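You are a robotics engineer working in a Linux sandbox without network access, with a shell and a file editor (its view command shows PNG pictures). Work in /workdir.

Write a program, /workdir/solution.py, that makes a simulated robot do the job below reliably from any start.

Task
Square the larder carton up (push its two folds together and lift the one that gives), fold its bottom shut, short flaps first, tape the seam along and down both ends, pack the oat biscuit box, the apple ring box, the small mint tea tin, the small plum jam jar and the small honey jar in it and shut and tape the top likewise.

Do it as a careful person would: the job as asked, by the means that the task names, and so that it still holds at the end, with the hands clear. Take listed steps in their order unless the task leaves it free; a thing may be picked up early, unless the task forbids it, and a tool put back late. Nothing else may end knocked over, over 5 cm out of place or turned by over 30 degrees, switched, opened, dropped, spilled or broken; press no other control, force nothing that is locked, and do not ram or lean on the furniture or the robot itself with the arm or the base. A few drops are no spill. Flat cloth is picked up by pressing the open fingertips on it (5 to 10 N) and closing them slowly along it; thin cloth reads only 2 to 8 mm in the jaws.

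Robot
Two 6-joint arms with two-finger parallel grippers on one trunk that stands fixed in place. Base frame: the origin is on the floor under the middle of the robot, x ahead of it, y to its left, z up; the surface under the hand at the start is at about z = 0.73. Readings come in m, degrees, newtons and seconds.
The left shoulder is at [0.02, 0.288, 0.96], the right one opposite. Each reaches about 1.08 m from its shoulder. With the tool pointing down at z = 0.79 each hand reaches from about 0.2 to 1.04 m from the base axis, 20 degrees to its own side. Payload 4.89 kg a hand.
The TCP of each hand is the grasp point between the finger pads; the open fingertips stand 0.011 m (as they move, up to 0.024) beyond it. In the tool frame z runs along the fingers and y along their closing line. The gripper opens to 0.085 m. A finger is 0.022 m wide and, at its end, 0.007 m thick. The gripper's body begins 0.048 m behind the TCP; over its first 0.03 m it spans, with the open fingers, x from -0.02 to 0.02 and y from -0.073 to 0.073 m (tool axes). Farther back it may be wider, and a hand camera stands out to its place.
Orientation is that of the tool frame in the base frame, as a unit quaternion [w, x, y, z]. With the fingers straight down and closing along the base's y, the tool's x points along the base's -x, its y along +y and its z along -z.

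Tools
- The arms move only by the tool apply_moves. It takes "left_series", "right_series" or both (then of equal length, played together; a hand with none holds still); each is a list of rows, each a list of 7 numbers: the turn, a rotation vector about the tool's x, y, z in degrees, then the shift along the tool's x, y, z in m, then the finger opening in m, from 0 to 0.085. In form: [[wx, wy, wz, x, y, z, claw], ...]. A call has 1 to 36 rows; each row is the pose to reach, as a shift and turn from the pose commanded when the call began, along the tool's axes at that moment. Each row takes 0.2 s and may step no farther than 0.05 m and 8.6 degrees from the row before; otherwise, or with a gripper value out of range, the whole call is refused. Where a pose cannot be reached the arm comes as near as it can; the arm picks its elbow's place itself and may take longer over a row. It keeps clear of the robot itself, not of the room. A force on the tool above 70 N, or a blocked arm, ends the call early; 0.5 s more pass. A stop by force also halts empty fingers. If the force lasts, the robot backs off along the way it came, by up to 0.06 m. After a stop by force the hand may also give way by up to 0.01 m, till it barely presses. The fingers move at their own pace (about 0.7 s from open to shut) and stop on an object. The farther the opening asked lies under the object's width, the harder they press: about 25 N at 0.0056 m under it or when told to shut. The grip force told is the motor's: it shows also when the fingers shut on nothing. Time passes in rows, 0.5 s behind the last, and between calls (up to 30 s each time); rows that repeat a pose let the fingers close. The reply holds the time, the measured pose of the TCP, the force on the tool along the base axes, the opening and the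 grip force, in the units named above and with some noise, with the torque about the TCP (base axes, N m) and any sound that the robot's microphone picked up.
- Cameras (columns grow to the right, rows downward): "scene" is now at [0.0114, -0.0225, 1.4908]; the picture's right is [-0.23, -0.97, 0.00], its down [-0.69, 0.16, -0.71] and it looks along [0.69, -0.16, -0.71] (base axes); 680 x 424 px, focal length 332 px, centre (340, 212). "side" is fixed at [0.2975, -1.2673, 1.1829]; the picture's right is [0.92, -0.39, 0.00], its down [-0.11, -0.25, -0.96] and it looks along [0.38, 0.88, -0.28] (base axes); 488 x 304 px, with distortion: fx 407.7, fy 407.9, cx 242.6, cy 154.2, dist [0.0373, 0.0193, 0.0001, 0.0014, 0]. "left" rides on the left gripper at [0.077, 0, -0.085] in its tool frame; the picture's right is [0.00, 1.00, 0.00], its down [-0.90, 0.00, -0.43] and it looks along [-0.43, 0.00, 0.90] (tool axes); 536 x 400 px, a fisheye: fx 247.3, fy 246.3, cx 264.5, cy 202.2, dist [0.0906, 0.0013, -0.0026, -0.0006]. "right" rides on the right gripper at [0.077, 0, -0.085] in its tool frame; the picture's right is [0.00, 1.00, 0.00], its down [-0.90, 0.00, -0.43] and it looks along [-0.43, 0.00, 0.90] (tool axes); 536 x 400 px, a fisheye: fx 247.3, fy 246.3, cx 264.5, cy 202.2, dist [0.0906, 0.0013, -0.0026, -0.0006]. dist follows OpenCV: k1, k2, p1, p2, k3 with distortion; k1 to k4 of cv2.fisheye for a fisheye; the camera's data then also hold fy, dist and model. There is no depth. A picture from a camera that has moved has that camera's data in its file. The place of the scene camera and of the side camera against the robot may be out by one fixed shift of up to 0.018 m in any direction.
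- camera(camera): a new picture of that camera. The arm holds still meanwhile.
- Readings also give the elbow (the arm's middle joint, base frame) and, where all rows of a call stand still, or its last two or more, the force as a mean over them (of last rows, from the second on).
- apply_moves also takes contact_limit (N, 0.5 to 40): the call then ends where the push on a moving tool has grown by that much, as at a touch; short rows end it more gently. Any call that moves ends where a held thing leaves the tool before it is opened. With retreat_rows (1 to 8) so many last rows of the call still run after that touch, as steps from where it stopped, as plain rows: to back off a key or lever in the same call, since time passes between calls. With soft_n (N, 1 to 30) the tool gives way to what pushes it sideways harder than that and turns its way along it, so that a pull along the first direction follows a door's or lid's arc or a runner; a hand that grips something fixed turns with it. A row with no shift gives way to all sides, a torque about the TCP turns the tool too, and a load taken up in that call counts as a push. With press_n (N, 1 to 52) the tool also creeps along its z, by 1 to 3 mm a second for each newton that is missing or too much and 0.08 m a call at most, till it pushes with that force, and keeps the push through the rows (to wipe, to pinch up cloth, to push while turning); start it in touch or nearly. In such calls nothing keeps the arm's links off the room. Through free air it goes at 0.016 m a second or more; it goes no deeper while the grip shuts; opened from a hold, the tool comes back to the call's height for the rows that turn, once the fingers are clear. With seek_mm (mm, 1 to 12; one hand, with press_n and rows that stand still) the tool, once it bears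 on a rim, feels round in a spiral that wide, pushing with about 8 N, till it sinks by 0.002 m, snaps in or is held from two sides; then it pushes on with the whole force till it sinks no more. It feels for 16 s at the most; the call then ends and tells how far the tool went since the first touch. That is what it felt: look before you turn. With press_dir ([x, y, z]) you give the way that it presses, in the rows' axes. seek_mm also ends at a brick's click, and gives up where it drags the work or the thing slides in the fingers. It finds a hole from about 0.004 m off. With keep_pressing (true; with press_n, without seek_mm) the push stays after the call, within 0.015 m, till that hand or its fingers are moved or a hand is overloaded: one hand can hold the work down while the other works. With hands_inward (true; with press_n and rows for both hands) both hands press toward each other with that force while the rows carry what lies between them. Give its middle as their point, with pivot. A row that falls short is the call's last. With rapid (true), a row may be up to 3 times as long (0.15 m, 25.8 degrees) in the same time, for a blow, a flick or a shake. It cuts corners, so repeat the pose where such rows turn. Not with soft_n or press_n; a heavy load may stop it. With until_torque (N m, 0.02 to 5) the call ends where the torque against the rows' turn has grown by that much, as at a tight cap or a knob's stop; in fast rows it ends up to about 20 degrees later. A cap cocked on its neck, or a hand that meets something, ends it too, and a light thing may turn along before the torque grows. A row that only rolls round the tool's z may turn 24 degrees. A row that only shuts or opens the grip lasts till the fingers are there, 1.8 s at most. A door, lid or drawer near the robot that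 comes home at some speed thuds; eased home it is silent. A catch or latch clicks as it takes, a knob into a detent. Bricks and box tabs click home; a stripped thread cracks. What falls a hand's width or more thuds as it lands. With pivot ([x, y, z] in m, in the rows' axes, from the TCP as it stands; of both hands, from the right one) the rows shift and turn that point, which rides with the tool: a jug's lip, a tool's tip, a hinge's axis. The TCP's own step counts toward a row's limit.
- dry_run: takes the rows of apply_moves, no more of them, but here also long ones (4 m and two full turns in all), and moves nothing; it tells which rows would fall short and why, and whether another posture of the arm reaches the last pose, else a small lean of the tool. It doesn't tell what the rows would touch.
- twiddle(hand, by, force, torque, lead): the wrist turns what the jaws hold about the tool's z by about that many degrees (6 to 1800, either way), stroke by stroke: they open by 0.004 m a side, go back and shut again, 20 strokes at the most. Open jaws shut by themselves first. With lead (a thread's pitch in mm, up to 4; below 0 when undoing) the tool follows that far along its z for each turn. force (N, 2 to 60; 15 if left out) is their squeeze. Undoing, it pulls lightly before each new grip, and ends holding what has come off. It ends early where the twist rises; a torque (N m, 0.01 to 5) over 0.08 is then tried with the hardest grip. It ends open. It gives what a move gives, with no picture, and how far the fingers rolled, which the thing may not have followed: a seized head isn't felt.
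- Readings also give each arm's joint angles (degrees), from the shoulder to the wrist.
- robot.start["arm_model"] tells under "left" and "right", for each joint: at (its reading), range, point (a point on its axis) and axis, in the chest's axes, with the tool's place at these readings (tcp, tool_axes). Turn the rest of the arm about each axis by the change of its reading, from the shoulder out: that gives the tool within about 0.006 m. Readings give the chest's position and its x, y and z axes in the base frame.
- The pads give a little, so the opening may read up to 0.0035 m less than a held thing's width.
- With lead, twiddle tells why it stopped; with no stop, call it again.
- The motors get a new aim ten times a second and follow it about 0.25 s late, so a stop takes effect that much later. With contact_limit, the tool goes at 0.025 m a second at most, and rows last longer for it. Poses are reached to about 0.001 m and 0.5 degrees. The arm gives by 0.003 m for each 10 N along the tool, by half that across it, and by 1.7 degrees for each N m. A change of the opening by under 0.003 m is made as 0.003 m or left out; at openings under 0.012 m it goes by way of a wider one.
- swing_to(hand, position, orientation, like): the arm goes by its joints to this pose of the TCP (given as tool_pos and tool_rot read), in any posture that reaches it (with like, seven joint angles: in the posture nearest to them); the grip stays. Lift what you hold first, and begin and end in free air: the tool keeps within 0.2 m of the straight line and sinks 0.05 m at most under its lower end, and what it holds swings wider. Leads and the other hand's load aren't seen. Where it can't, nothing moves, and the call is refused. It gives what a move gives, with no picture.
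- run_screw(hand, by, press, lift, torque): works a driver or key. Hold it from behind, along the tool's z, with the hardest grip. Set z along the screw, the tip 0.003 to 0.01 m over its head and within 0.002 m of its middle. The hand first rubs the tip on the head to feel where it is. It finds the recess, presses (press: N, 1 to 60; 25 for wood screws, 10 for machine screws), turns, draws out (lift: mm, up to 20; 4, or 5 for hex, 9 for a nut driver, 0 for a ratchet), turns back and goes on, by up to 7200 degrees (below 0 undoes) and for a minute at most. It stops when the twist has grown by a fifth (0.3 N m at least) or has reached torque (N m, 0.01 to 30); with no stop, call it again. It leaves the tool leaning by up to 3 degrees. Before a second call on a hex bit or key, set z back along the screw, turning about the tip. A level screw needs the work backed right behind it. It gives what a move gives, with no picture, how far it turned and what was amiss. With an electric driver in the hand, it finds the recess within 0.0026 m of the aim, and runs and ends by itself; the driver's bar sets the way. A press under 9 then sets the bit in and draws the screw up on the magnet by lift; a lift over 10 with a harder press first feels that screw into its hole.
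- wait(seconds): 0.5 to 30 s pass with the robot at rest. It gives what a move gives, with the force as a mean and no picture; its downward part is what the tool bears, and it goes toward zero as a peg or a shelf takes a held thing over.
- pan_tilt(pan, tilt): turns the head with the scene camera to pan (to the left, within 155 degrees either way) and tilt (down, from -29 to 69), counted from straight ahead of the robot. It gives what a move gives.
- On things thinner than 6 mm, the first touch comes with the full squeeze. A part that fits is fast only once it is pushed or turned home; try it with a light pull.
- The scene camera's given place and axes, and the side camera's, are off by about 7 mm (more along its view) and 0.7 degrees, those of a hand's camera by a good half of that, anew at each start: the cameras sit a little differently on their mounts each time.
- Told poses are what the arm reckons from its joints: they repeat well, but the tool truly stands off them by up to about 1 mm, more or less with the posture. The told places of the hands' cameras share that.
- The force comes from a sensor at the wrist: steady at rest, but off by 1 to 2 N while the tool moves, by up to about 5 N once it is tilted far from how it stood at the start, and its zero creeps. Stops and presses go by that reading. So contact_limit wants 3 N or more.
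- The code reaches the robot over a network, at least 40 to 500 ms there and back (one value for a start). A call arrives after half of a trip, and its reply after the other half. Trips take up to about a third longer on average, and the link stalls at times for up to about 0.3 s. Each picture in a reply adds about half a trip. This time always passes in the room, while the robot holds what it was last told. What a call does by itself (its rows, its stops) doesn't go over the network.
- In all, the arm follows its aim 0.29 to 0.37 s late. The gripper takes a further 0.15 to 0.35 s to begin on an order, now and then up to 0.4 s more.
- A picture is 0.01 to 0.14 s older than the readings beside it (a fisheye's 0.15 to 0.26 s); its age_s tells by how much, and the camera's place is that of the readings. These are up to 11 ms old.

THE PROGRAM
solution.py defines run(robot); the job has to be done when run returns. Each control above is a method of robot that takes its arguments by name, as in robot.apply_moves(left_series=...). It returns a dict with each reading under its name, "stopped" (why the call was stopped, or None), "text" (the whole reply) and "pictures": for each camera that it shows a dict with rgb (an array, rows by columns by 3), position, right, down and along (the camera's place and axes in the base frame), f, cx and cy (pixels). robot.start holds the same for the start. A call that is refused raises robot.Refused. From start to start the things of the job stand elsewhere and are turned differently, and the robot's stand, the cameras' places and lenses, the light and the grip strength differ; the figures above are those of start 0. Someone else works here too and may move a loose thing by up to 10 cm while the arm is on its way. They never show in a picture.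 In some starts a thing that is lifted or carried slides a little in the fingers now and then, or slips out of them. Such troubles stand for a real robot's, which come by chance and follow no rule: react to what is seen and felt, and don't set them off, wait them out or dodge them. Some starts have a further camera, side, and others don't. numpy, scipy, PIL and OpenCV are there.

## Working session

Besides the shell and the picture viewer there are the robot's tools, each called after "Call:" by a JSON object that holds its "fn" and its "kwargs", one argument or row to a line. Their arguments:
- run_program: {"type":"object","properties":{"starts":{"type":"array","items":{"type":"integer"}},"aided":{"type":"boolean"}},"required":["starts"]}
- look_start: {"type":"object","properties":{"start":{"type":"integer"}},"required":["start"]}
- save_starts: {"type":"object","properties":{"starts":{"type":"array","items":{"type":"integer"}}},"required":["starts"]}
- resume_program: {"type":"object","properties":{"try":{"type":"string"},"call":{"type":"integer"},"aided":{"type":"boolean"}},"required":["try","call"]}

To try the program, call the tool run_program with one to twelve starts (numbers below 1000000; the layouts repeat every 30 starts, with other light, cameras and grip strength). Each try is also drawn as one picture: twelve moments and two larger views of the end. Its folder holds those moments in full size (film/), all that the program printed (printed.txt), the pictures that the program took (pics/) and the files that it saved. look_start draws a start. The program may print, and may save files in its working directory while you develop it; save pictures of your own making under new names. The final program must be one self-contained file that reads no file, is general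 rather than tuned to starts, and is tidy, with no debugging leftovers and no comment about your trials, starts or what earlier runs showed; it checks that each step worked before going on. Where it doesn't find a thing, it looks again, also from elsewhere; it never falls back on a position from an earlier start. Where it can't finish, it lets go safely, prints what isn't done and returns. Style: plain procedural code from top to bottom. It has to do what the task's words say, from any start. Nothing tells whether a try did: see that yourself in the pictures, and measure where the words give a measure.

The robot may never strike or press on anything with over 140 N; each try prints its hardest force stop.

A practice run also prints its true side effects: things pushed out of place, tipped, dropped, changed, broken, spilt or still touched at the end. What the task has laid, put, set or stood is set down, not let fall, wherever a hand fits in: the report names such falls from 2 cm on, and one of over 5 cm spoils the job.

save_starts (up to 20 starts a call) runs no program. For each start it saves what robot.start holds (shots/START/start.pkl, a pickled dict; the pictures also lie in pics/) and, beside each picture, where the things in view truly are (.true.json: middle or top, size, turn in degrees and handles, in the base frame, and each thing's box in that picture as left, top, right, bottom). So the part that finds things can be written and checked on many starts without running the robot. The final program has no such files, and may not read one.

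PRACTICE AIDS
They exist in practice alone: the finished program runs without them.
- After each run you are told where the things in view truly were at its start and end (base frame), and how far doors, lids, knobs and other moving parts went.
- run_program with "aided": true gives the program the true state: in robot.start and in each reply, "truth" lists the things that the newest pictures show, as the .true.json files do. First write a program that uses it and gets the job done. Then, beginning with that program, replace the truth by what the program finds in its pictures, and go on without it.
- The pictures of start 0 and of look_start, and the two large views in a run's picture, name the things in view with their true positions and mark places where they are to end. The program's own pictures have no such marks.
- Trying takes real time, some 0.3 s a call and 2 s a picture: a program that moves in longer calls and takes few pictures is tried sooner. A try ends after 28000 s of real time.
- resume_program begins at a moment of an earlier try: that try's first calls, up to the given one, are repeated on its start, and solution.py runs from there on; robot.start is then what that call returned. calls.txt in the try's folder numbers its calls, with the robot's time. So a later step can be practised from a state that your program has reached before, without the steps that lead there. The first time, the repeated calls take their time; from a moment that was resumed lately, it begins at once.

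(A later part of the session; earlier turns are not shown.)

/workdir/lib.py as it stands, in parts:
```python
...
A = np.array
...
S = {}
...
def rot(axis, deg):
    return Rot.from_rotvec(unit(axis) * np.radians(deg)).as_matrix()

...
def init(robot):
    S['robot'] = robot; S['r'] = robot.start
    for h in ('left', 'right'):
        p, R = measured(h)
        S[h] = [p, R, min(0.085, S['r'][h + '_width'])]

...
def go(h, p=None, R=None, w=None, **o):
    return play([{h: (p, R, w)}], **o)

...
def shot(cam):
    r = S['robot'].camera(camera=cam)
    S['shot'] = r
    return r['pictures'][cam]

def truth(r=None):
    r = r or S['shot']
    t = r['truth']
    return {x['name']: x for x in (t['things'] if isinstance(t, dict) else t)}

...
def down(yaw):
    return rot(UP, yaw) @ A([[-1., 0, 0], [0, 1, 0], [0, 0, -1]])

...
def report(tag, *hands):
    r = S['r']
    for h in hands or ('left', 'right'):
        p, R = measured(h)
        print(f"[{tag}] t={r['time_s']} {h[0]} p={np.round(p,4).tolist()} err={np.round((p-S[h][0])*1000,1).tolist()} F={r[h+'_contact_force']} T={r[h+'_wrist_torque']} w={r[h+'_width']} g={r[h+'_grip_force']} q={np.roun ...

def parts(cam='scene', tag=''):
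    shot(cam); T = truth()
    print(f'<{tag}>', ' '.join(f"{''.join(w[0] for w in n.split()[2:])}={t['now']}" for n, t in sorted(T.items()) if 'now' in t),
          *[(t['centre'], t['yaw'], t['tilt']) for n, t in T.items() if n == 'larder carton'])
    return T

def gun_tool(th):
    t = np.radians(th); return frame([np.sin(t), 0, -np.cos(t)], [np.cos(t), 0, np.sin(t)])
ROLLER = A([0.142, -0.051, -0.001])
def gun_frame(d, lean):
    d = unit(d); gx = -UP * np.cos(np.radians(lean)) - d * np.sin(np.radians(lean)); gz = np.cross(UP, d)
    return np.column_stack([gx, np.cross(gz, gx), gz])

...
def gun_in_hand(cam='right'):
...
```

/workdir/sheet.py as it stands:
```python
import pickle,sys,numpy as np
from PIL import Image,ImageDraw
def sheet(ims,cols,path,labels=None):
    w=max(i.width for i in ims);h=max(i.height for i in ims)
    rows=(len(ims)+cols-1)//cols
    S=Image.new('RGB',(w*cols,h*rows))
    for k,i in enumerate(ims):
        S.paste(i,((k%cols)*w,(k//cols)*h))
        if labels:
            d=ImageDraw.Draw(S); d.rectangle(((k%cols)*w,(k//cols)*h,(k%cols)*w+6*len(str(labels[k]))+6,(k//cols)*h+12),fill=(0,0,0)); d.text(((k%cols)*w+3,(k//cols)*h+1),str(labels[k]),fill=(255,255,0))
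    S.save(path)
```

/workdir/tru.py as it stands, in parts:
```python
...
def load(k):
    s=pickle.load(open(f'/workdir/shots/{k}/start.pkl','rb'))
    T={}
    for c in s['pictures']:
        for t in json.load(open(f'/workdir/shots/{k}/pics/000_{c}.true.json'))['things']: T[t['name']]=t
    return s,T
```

View /tmp/v.png

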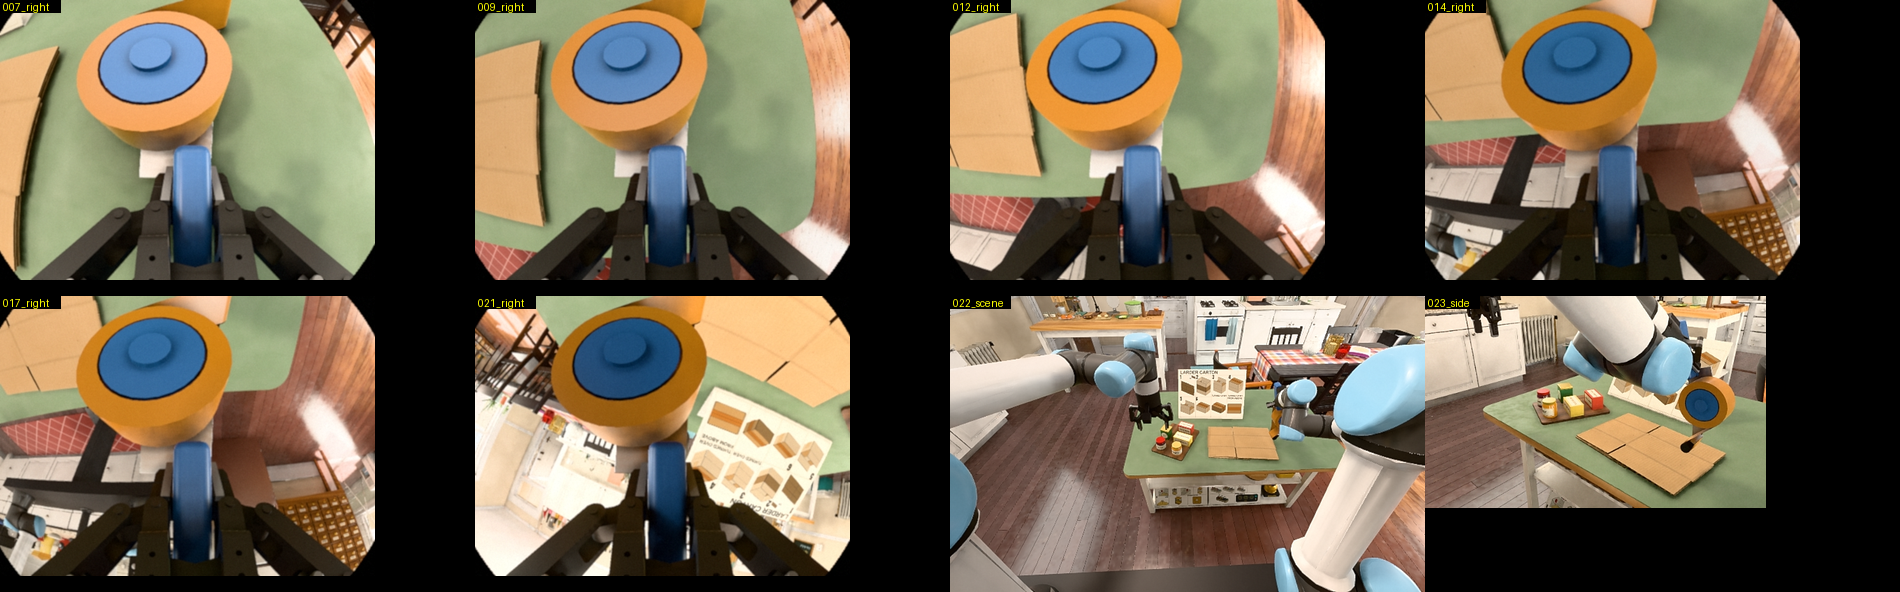

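```bash
cd /workdir && ls && cat lib.py && cat solution.py
```

```text
__pycache__
cam.py
lib.py
pics
runs
sheet.py
shots
show.py
solution.py
start0
tru.py
import numpy as np, cv2
from scipy.spatial.transform import Rotation as Rot, Slerp
A = np.array
UP = A([0., 0., 1.])
S = {}

def unit(v):
    v = A(v, float); return v / np.linalg.norm(v)

def rot(axis, deg):
    return Rot.from_rotvec(unit(axis) * np.radians(deg)).as_matrix()

def quat_to_mat(q):
    return Rot.from_quat([q[1], q[2], q[3], q[0]]).as_matrix()

def mat_to_quat(R):
    x, y, z, w = Rot.from_matrix(R).as_quat(); return [float(w), float(x), float(y), float(z)]

def frame(z, x):
    z = unit(z); x = unit(A(x, float) - z * np.dot(x, z)); return np.column_stack([x, np.cross(z, x), z])

def measured(h, r=None):
    r = r or S['r']
    return A(r[h + '_tool_pos'], float), quat_to_mat(r[h + '_tool_rot'])

def init(robot):
    S['robot'] = robot; S['r'] = robot.start
    for h in ('left', 'right'):
        p, R = measured(h)
        S[h] = [p, R, min(0.085, S['r'][h + '_width'])]

def densify(start, way, step, turn):
    """way: list of dicts hand->(p,R,w); returns the same with small steps"""
    out = []; cur = dict(start)
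    for tgt in way:
        n = 1
        for h, (p, R, w) in tgt.items():
            p0, R0, _ = cur[h]
            n = max(n, int(np.ceil(np.linalg.norm(p - p0) / step - 1e-6)), int(np.ceil(np.degrees(Rot.from_matrix(R0.T @ R).magnitude()) / turn - 1e-6)))
        for i in range(1, n + 1):
            row = dict(cur); t = i / n
            for h, (p, R, w) in tgt.items():
                p0, R0, w0 = cur[h]
                row[h] = (p0 + t * (p - p0), R0 @ Rot.from_rotvec(t * Rot.from_matrix(R0.T @ R).as_rotvec()).as_matrix(), w)
            out.append(row)
        cur = out[-1]
    return out

def play(way, step=0.04, turn=8.0, hold=0, **opts):
    hands = [h for h in ('left', 'right') if any(h in t for t in way)]
    last = {h: tuple(S[h]) for h in hands}; full = []
    for t in way:
        for h in t:
            p, R, w = t[h]
            last[h] = (last[h][0] if p is None else A(p, float), last[h][1] if R is None else R, last[h][2] if w is None else w)
        full.append(dict(last))
    rows = densify({h: tuple(S[h]) for h in hands}, full, step, turn)
    rows += [rows[-1]] * hold
    for i in range(0, len(rows), 36):
        part = rows[i:i + 36]; args = {}
        for h in hands:
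            p0, R0, _ = S[h]
            args[h + '_series'] = [[*map(float, np.degrees(Rot.from_matrix(R0.T @ q[h][1]).as_rotvec())), *map(float, R0.T @ (q[h][0] - p0)), float(q[h][2])] for q in part]
        r = S['r'] = S['robot'].apply_moves(**args, **opts)
        for h in hands:
            S[h] = list(part[-1][h])
            p, R = measured(h)
            if r['stopped'] or opts.get('press_n') or opts.get('soft_n') or np.linalg.norm(p - S[h][0]) > 0.03:
                if not r['stopped']: print('off', h, np.round(p - S[h][0], 4))
                S[h][0], S[h][1] = p, R
        if r['stopped']:
            print('stopped:', r['stopped']); break
    return r

def go(h, p=None, R=None, w=None, **o):
    return play([{h: (p, R, w)}], **o)

def swing(h, p, R, **o):
    r = S['r'] = S['robot'].swing_to(hand=h, position=[float(v) for v in p], orientation=mat_to_quat(R), **o)
    S[h][0], S[h][1] = measured(h)
    return r

def shot(cam):
    r = S['robot'].camera(camera=cam)
    S['shot'] = r
    return r['pictures'][cam]

def truth(r=None):
    r = r or S['shot']
    t = r['truth']
    return {x['name']: x for x in (t['things'] if isinstance(t, dict) else t)}

CAM_POS = A([0.077, 0, -0.085]); CAM_ALONG = unit([-0.43, 0, 0.903])
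def look_pose(eye, target, back):
    """tool pose with the camera at eye, looking at target; back = the side of the tool on which the camera sits"""
    a = unit(A(target) - eye); C = frame(a, back); Ct = frame(CAM_ALONG, [1, 0, 0])
    R = C @ Ct.T
    return A(eye) - R @ CAM_POS, R

def down(yaw):
    return rot(UP, yaw) @ A([[-1., 0, 0], [0, 1, 0], [0, 0, -1]])

# ---- arm geometry
LIM = A([[-170, 170], [-95, 112], [2, 164], [-66, 273], [-170, 170], [-175, 175]], float)
def joints(h, r=None):
    q = (r or S['r'])[h + '_joint angles']; return A([q[0], q[1], q[3], q[4], q[5], q[6]], float)

def wrap(a):
    return (a + 180) % 360 - 180

def ik(h, p, R, flip=1):
    """joint angles (deg) or None; flip is the sign of the second wrist joint"""
    s = 1 if h == 'left' else -1
    W = A(p) - 0.242 * R[:, 2] - A([0.06, 0.42 * s, 0.96])
    d = np.hypot(W[0], W[1])
    if d < 0.14: return None
    a = np.arctan2(W[1], W[0]) + s * np.arcsin(0.134 / d)
    er = A([np.cos(a), np.sin(a), 0]); en = A([-np.sin(a), np.cos(a), 0]); z = R[:, 2]
    q6 = flip * np.arccos(np.clip(-s * z @ en, -1, 1))
    v = -flip * (z - (z @ en) * en)
    v = v / max(np.linalg.norm(v), 1e-9); u = np.cross(en, v)
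    phi = np.arctan2(-u[2], u @ er)
    x, y = (W - 0.1 * u) @ er, (W - 0.1 * u)[2]
    c = (x * x + y * y - 0.425 ** 2 - 0.392 ** 2) / (2 * 0.425 * 0.392)
    if abs(c) > 1: return None
    q4 = np.arccos(c); q2 = np.arctan2(x, y) - np.arctan2(0.392 * np.sin(q4), 0.425 + 0.392 * c)
    q5 = (np.degrees(q2 + q4 - phi) + 76) % 360 - 76
    ax = -z if s > 0 else z
    q7 = np.arctan2(np.cross(-u, R[:, 0]) @ ax, -u @ R[:, 0])
    return A([-s * np.degrees(a), np.degrees(q2), np.degrees(q4), q5, np.degrees(q6), np.degrees(q7)])

def skeleton(h, q):
    """shoulder, elbow, wrist points and tool pose for joint angles q"""
    s = 1 if h == 'left' else -1; q = np.radians(q); a = -s * q[0]
    er = A([np.cos(a), np.sin(a), 0]); en = A([-np.sin(a), np.cos(a), 0])
    b = A([0.06, 0.42 * s, 0.96]); e = b + 0.425 * (np.sin(q[1]) * er + np.cos(q[1]) * UP)
    w1 = e + 0.392 * (np.sin(q[1] + q[2]) * er + np.cos(q[1] + q[2]) * UP)
    phi = q[1] + q[2] - q[3]; u = np.cos(phi) * er - np.sin(phi) * UP
    z = -s * np.cos(q[4]) * en - np.sin(q[4]) * np.cross(u, en)
    w2 = w1 - s * 0.134 * en; W = w2 + 0.1 * u
    x = rot(-s * z, np.degrees(q[5])) @ -u
    return dict(base=b, sh=b - s * 0.138 * en, el0=e - s * 0.138 * en, el=e - s * 0.007 * en, w1=w1 - s * 0.007 * en, w2=w2, W=W, p=W + 0.242 * z, R=frame(z, x), en=en, u=u)

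def like(q):
    return [float(v) for v in (q[0], q[1], 0, q[2], q[3], q[4], q[5])]

def report(tag, *hands):
    r = S['r']
    for h in hands or ('left', 'right'):
        p, R = measured(h)
        print(f"[{tag}] t={r['time_s']} {h[0]} p={np.round(p,4).tolist()} err={np.round((p-S[h][0])*1000,1).tolist()} F={r[h+'_contact_force']} T={r[h+'_wrist_torque']} w={r[h+'_width']} g={r[h+'_grip_force']} q={np.round(joints(h)).astype(int).tolist()}", *[l for l in r['text'].split('\n') if 'sound' in l or 'heard' in l])

def parts(cam='scene', tag=''):
    shot(cam); T = truth()
    print(f'<{tag}>', ' '.join(f"{''.join(w[0] for w in n.split()[2:])}={t['now']}" for n, t in sorted(T.items()) if 'now' in t),
          *[(t['centre'], t['yaw'], t['tilt']) for n, t in T.items() if n == 'larder carton'])
    return T

def gun_tool(th):
    t = np.radians(th); return frame([np.sin(t), 0, -np.cos(t)], [np.cos(t), 0, np.sin(t)])
ROLLER = A([0.142, -0.051, -0.001])
def gun_frame(d, lean):
    d = unit(d); gx = -UP * np.cos(np.radians(lean)) - d * np.sin(np.radians(lean)); gz = np.cross(UP, d)
    return np.column_stack([gx, np.cross(gz, gx), gz])

def jmove(h, p, R, w=None, flip=None, **o):
    q0 = joints(h); flip = flip or (1 if q0[4] > 0 else -1)
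    q0 = ik(h, S[h][0], S[h][1], flip); q1 = ik(h, p, R, flip)
    ks = [skeleton(h, q0 + t * (q1 - q0)) for t in np.linspace(0, 1, 200)]
    way = []; last = ks[0]
    for k in ks[1:]:
        if k is ks[-1] or np.linalg.norm(k['p'] - last['p']) > 0.032 or Rot.from_matrix(last['R'].T @ k['R']).magnitude() > np.radians(6):
            way.append({h: (k['p'], k['R'], w)}); last = k
    return play(way, step=0.048, turn=8.4, **o)

def gun_in_hand(cam='right'):
    shot(cam); t = truth().get('blue tape gun')
    if t is None: print('no gun seen'); return
    p, R = measured('right'); c = R.T @ (A(t['centre']) - p); hd = R.T @ (A(t['handles'][0]) - p)
    d = c - hd; th = 90 - np.degrees(np.arctan2(d[0], d[2]))
    G = gun_tool(th)
    print('gun in hand: theta %.1f grip' % th, np.round(G @ -c * 1000, 1), 'dy', round(d[1] * 1000, 1))
    return th, G @ -c
import sys, os
sys.path.insert(0, '/workdir')
from lib import *

def run(robot):
    init(robot)
    g = A([0.756, -0.663, 0.759]); G = rot(UP, -6)
    grip = A([-0.053, -0.017, -0.002]); Rg = gun_tool(42)
    p = g + G @ grip
    jmove('right', p + [0, 0, 0.15], G @ Rg)
    go('right', p + [0, 0, 0.06], w=0.045)
    go('right', p, step=0.01, hold=2)
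    report('at', 'right')
    go('right', w=0.0, hold=5); report('grip', 'right')
    gun_in_hand()
    def tilted(a):
        G2 = G @ rot([0, 1, 0], a)
        z = 0.73 - (G2 @ (A([0.153, -0.051, -0.029]) - grip))[2]
        return A([p[0], p[1], z]), G2 @ Rg, 0
    for a0, a in ((0, 20), (20, 40), (40, 65)):
        play([{'right': tilted(b)} for b in np.linspace(a0, a, 11)[1:]], hold=2); report(a, 'right'); gun_in_hand()
    go('right', S['right'][0] + [0, 0, 0.1], step=0.01, hold=2); report('up', 'right'); gun_in_hand()
    def at(P, G2):
        return P + G2 @ (grip - ROLLER), G2 @ Rg
    G2 = gun_frame([0, 1, 0], 20)
    jmove('right', *at(A([0.74, -0.48, 0.82]), G2), hold=3); report('over', 'right')
    gun_in_hand()
    shot('scene'); shot('side')
```

```bash
cd /workdir && cat cam.py show.py tru.py; ls runs; cat runs/012_start41/calls.txt; cat runs/012_start41/printed.txt | tail -50
```

```text
import numpy as np, cv2, json, glob
from PIL import Image
A=np.array
def loadpic(path):
    d=json.load(open(path.replace('.png','.json')))
    d={k:(A(v) if isinstance(v,list) else v) for k,v in d.items()}
    d['rgb']=np.array(Image.open(path).convert('RGB')); return d
def pic(run,name):
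    r=sorted(glob.glob(f'/workdir/runs/{run}*'))[-1]
    return loadpic(sorted(glob.glob(f'{r}/pics/{name}*.png'))[0])
def project(c,P):
    P=np.asarray(P,float); q=(P-c['position'])@np.column_stack([c['right'],c['down'],c['along']])
    x,y,z=q[...,0],q[...,1],q[...,2]
    fy=c.get('fy',c['f'])
    if c.get('model')=='fisheye':
        r=np.hypot(x,y)+1e-12; t=np.arctan2(r,z); k=c['dist']; t2=t*t
        s=t*(1+t2*(k[0]+t2*(k[1]+t2*(k[2]+t2*k[3]))))/r
        u,v=x*s,y*s
    else:
        u,v=x/z,y/z
        if 'dist' in c:
            k=c['dist']; r2=u*u+v*v; f=1+k[0]*r2+k[1]*r2*r2+k[4]*r2**3
            u,v=u*f+2*k[2]*u*v+k[3]*(r2+2*u*u),v*f+k[2]*(r2+2*v*v)+2*k[3]*u*v
    return np.stack([c['cx']+c['f']*u,c['cy']+fy*v],-1)
def ray(c,uv):
    uv=np.asarray(uv,float); u=(uv[...,0]-c['cx'])/c['f']; v=(uv[...,1]-c['cy'])/c.get('fy',c['f'])
    if c.get('model')=='fisheye':
        rd=np.hypot(u,v)+1e-12; t=rd.copy(); k=c['dist']
        for _ in range(12):
            t2=t*t; t=rd/(1+t2*(k[0]+t2*(k[1]+t2*(k[2]+t2*k[3]))))
        d=np.stack([u/rd*np.sin(t),v/rd*np.sin(t),np.cos(t)],-1)
    else:
        d=np.stack([u,v,np.ones_like(u)],-1); d/=np.linalg.norm(d,axis=-1,keepdims=True)
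    return d@np.vstack([c['right'],c['down'],c['along']])
def plane_view(c,o,ex,ey,xr,yr,res,grid=None):
    xs=np.arange(xr[0],xr[1],res); ys=np.arange(yr[1],yr[0],-res)
    P=A(o)+xs[None,:,None]*A(ex)+ys[:,None,None]*A(ey)
    uv=project(c,P).astype(np.float32)
    im=cv2.remap(c['rgb'],uv[...,0],uv[...,1],cv2.INTER_CUBIC)
    if grid:
        ov=im.copy()
        for g in np.arange(np.ceil(xr[0]/grid),xr[1]/grid):
            x=int(round((g*grid-xr[0])/res)); cv2.line(ov,(x,0),(x,im.shape[0]),(255,255,255),1)
            if g%2==0: cv2.putText(im,f'{g*grid*1000:.0f}',(x+2,12),0,0.4,(0,0,0),1); cv2.putText(ov,f'{g*grid*1000:.0f}',(x+2,12),0,0.4,(0,0,0),1)
        for g in np.arange(np.ceil(yr[0]/grid),yr[1]/grid):
            y=int(round((yr[1]-g*grid)/res)); cv2.line(ov,(0,y),(im.shape[1],y),(255,255,255),1)
            if g%2==0: cv2.putText(im,f'{g*grid*1000:.0f}',(2,y-2),0,0.4,(0,0,0),1); cv2.putText(ov,f'{g*grid*1000:.0f}',(2,y-2),0,0.4,(0,0,0),1)
        im=cv2.addWeighted(im,0.7,ov,0.3,0)
    return im
def save(ims,path='/tmp/v.png',axis=0):
    if isinstance(ims,list): ims=np.concatenate(ims,axis)
    Image.fromarray(ims).save(path)
import sys,glob,os
from sheet import *
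# usage: show.py run cols scale pattern...
run=sorted(glob.glob(f'/workdir/runs/{sys.argv[1]}*'))[-1]
cols=int(sys.argv[2]); sc=float(sys.argv[3])
fs=[]
for pat in sys.argv[4:] or ['*']:
    fs+=sorted(glob.glob(f'{run}/pics/{pat}.png'))
if len(sys.argv)<=4: fs=[f for f in fs if not os.path.basename(f).startswith('000')]
fs=sorted(set(fs))
ims=[Image.open(f).convert('RGB') for f in fs]
ims=[i.resize((int(i.width*sc),int(i.height*sc)),Image.LANCZOS) for i in ims]
sheet(ims,cols,'/tmp/v.png',[os.path.basename(f)[:-4] for f in fs]); print(len(fs))
import pickle,json,numpy as np
def load(k):
    s=pickle.load(open(f'/workdir/shots/{k}/start.pkl','rb'))
    T={}
    for c in s['pictures']:
        for t in json.load(open(f'/workdir/shots/{k}/pics/000_{c}.true.json'))['things']: T[t['name']]=t
    return s,T
003_start11
004_start11
005_start6
006_start6
007_start6
008_start6
009_start6
010_start6
011_start11
012_start41
1 6.7 s apply_moves
2 8.3 s apply_moves
3 10.9 s apply_moves
4 13.7 s apply_moves
5 14.0 s camera
6 17.5 s apply_moves
7 17.9 s camera
8 21.4 s apply_moves
9 21.7 s camera
10 25.2 s apply_moves
11 25.5 s camera
12 29.0 s apply_moves
13 29.2 s camera
14 37.5 s apply_moves
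15 38.7 s apply_moves
16 39.0 s camera
17 39.4 s camera
18 39.8 s camera
[at] t=10.9 r p=[0.7018, -0.6739, 0.7567] err=[0.3, 0.5, -0.3] F=[1.1, -0.3, -0.1] T=[0.01, 0.09, 0.07] w=0.0452 g=0.1 q=[-41, 47, 114, 198, 67, 153]
[grip] t=13.7 r p=[0.7018, -0.6739, 0.7567] err=[0.3, 0.5, -0.3] F=[1.4, -1.5, 0.4] T=[0.12, 0.25, 0.02] w=0.022 g=23.0 q=[-41, 47, 114, 197, 68, 152]
gun in hand: theta 41.9 grip [-52.7 -17.3  -2.3] dy -17.4
[20] t=17.5 r p=[0.7014, -0.6742, 0.8258] err=[-0.1, 0.2, -0.0] F=[0.6, 0.3, -4.5] T=[-0.1, 0.35, -0.02] w=0.022 g=22.6 q=[-37, 34, 105, 158, 79, 151]
gun in hand: theta 42.0 grip [-53.4 -17.7  -2.7] dy -17.3
[40] t=21.4 r p=[0.7011, -0.6738, 0.8829] err=[-0.4, 0.6, -0.2] F=[0.3, 0.0, -4.5] T=[-0.06, 0.29, 0.0] w=0.022 g=22.8 q=[-33, 32, 88, 122, 89, 153]
gun in hand: theta 41.7 grip [-53.7 -17.4  -3.1] dy -17.7
[65] t=25.2 r p=[0.7015, -0.674, 0.9275] err=[-0.0, 0.4, -0.6] F=[-0.1, 0.2, -4.1] T=[-0.1, 0.12, 0.02] w=0.022 g=22.6 q=[-30, 44, 58, 81, 99, 158]
gun in hand: theta 41.4 grip [-52.7 -17.6  -2.2] dy -17.2
[up] t=29.0 r p=[0.7015, -0.6746, 1.0276] err=[-0.0, -0.2, -0.5] F=[-0.2, 0.1, -3.6] T=[-0.09, 0.09, -0.01] w=0.022 g=22.2 q=[-30, 42, 46, 67, 99, 158]
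gun in hand: theta 41.4 grip [-52.8 -17.2  -2.2] dy -17.2
[over] t=38.7 r p=[0.7417, -0.4453, 1.0147] err=[0.7, -0.0, -0.2] F=[0.9, -0.7, -5.1] T=[0.18, -0.07, 0.08] w=0.022 g=22.9 q=[-12, 19, 115, 185, 94, -23]
gun in hand: theta 41.4 grip [-52.9 -17.7  -2.2] dy -17.2
```

View /workdir/start0/pics/000_scene.png

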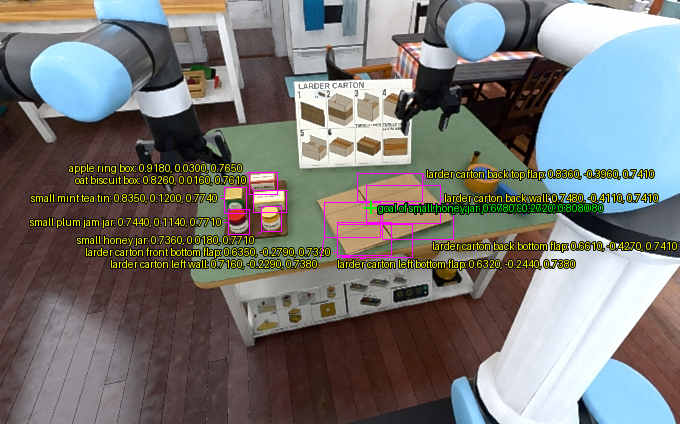

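```bash
cd /workdir && ls runs/012_start41/pics runs/012_start41/film; python show.py 012 2 1.3 '*16*' '*17*' '*18*'; python - <<'E'
from tru import *
s,T=load(11)
for n,t in T.items(): print(n,{k:v for k,v in t.items() if k not in('name','box')})
E
```

```text
runs/012_start41/film:
00_0s.png
01_7s.png
02_7s.png
03_14s.png
04_21s.png
05_21s.png
06_29s.png
07_29s.png
08_38s.png
09_39s.png
10_39s.png
11_40s.png

runs/012_start41/pics:
000_left.json
000_left.png
000_right.json
000_right.png
000_scene.json
000_scene.png
000_side.json
000_side.png
007_right.json
007_right.png
009_right.json
009_right.png
012_right.json
012_right.png
014_right.json
014_right.png
017_right.json
017_right.png
021_right.json
021_right.png
022_scene.json
022_scene.png
023_side.json
023_side.png
1
larder carton {'centre': [0.787, -0.259, 0.732], 'size': [0.22, 0.101, 0.004], 'yaw': -96.0, 'tilt': 0, 'foot_top_z': [0.73, 0.733]}
oat biscuit box {'centre': [0.791, -0.007, 0.761], 'size': [0.095, 0.05, 0.042], 'yaw': -116.0, 'tilt': 0, 'foot_top_z': [0.74, 0.782]}
larder carton inside {'top': [0.742, -0.254, 0.808], 'size': [0.208, 0.138], 'yaw': -96.0}
apple ring box {'centre': [0.882, -0.027, 0.765], 'size': [0.085, 0.045, 0.05], 'yaw': -116.0, 'tilt': 0, 'foot_top_z': [0.74, 0.79]}
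small mint tea tin {'centre': [0.837, 0.087, 0.774], 'size': [0.051, 0.051, 0.068], 'yaw': -116.0, 'tilt': 0, 'foot_top_z': [0.74, 0.808]}
small plum jam jar {'centre': [0.751, 0.114, 0.771], 'size': [0.052, 0.052, 0.062], 'yaw': -116.0, 'tilt': 0, 'foot_top_z': [0.74, 0.802]}
small honey jar {'centre': [0.708, 0.028, 0.771], 'size': [0.052, 0.052, 0.062], 'yaw': -116.0, 'tilt': 0, 'foot_top_z': [0.74, 0.802]}
larder carton back bottom flap {'centre': [0.682, -0.398, 0.741], 'handles': [[0.649, -0.43, 0.741]], 'moves': 'turns', 'axis': [-0.11, -0.99, 0.0], 'pivot': [0.72, -0.402, 0.741], 'now': 0.0, 'shut_open': [90.0, 0.0]}
larder carton right bottom flap {'centre': [0.682, -0.434, 0.734], 'handles': [[0.655, -0.406, 0.734]], 'moves': 'turns', 'axis': [0.11, 0.99, -0.03], 'pivot': [0.72, -0.438, 0.734], 'now': -0.0, 'shut_open': [90.0, 0.0]}
larder carton back wall {'centre': [0.77, -0.408, 0.741], 'moves': 'turns', 'axis': [-0.99, 0.11, 0.0], 'pivot': [0.758, -0.517, 0.739], 'now': 178.0, 'shut_open': [90.0, 0.0]}
larder carton back top flap {'centre': [0.859, -0.418, 0.741], 'handles': [[0.888, -0.421, 0.741]], 'moves': 'turns', 'axis': [0.11, 0.99, 0.0], 'pivot': [0.821, -0.414, 0.741], 'now': 0.0, 'shut_open': [90.0, 0.0]}
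larder carton front bottom flap {'centre': [0.698, -0.249, 0.732], 'handles': [[0.673, -0.211, 0.732]], 'moves': 'turns', 'axis': [0.11, 0.99, 0.0], 'pivot': [0.736, -0.253, 0.732], 'now': 0.0, 'shut_open': [90.0, 0.0]}
larder carton left bottom flap {'centre': [0.706, -0.215, 0.738], 'handles': [[0.674, -0.235, 0.739]], 'moves': 'turns', 'axis': [-0.11, -0.99, 0.03], 'pivot': [0.744, -0.219, 0.738], 'now': 0.0, 'shut_open': [90.0, 0.0]}
blue tape gun {'centre': [0.756, -0.663, 0.759], 'size': [0.307, 0.125, 0.058], 'yaw': -6.0, 'tilt': 0, 'foot_top_z': [0.73, 0.788], 'handles': [[0.662, -0.67, 0.759]]}
larder carton left wall {'centre': [0.791, -0.224, 0.738], 'moves': 'turns', 'axis': [-0.99, 0.11, 0.0], 'pivot': [0.782, -0.299, 0.739], 'now': 2.0, 'shut_open': [90.0, 0.0]}
larder goods board {'centre': [0.81, 0.031, 0.735], 'size': [0.19, 0.26, 0.01], 'yaw': -116.0, 'tilt': 0, 'foot_top_z': [0.73, 0.74]}
```

View /tmp/v.png

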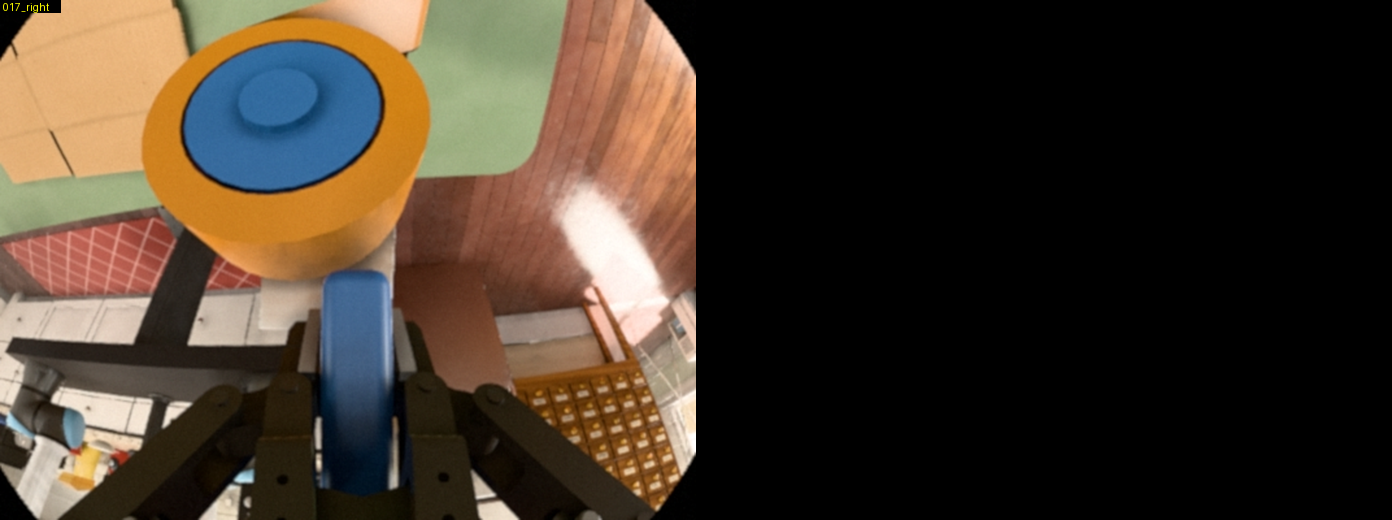

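```bash
cd /workdir && python show.py 012 2 1.3 '021*' '022*' '023*'
```

```text
3
```

View /tmp/v.png

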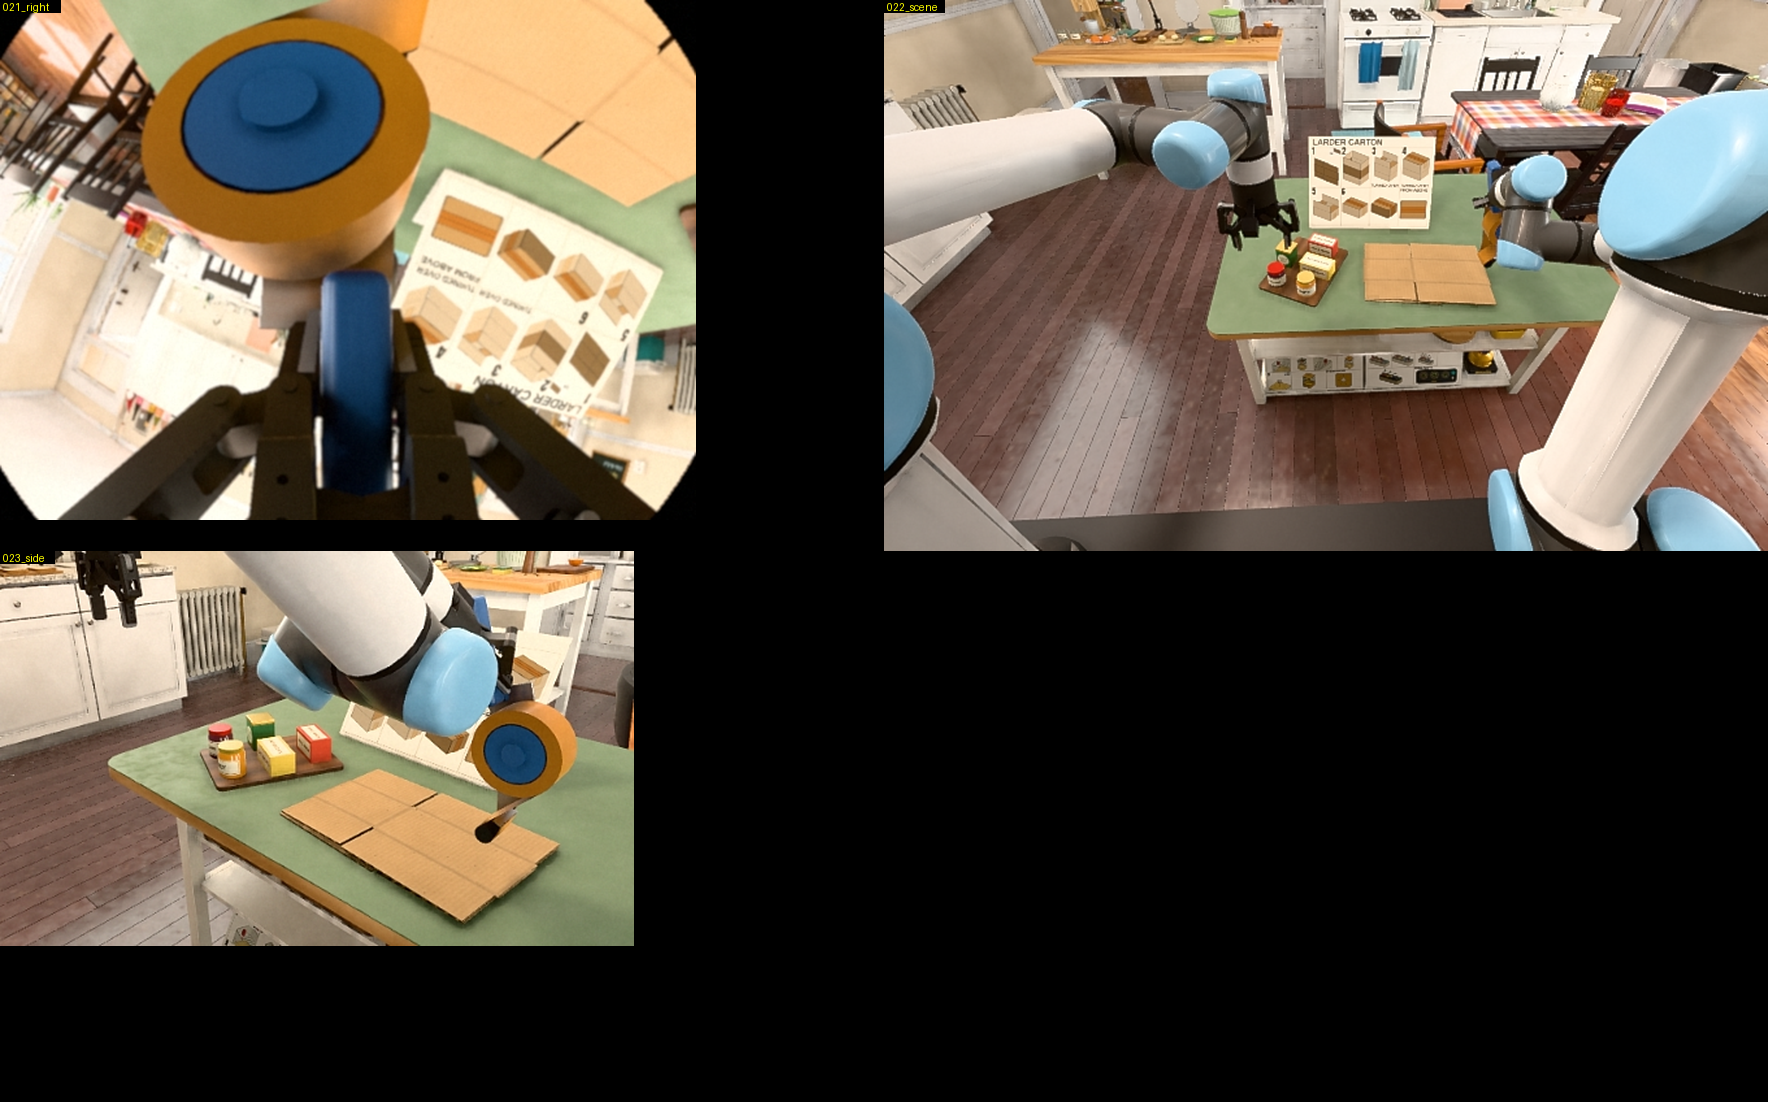

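```bash
cd /workdir && cat > solution.py <<'E'
import sys, os
sys.path.insert(0, '/workdir')
from lib import *

def run(robot):
    init(robot); S['right'][2] = 0.0
    grip = A([-0.053, -0.017, -0.002]); Rg = gun_tool(42)
    def at(P, lean):
        G2 = gun_frame([0, 1, 0], lean)
        return P + G2 @ (grip - ROLLER), G2 @ Rg
    RL = rot([1, 0, 0], -25) @ down(0)
    tip = A([0.79, -0.17, 0.742])
    go('left', tip - RL[:, 2] * 0.0235 + [0, 0, 0.1], RL, 0.0)
    go('left', tip - RL[:, 2] * 0.0235 + [0, 0, 0.01])
    go('left', S['left'][0] - [0, 0, 0.03], contact_limit=10); report('hold', 'left')
    P = A([0.74, -0.48, 0.77])
    go('right', *at(P, 20), hold=2); report('near', 'right')
    go('right', *at(P - [0, 0, 0.03], 20), contact_limit=4, step=0.003); report('touch', 'right')
    G2 = gun_frame([0, 1, 0], 20)
    P = S['right'][0] - G2 @ (grip - ROLLER); print('roller', P)
    r = shot('side'); print(S['shot']['text'][:600]); print([k for k in S['shot']['truth']] if isinstance(S['shot']['truth'], dict) else '')
    P = P - [0, 0, 0.002]
    go('right', *at(P, 20), hold=2); report('press', 'right')
    for i in range(6):
        P = P + [0, 0.02, 0]
        go('right', *at(P, 20), step=0.005); report(f'run{i}')
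        if i in (1, 5): shot('side')
    gun_in_hand()
    parts('scene')
    print(sorted(truth()))
    for lean in (10, 0, -10, -20, -30, -35, -40):
        go('right', *at(P, lean), turn=3); report(f'lean{lean}', 'right')
        if lean in (-20, -40): shot('side')
    gun_in_hand()
    for i in range(4):
        P = P + [0, 0.01, 0.01]
        go('right', *at(P, -40), step=0.005); report(f'lift{i}', 'right')
    shot('side'); shot('left'); parts('scene'); print(sorted(truth()))
E
```

```text
(no output)
```

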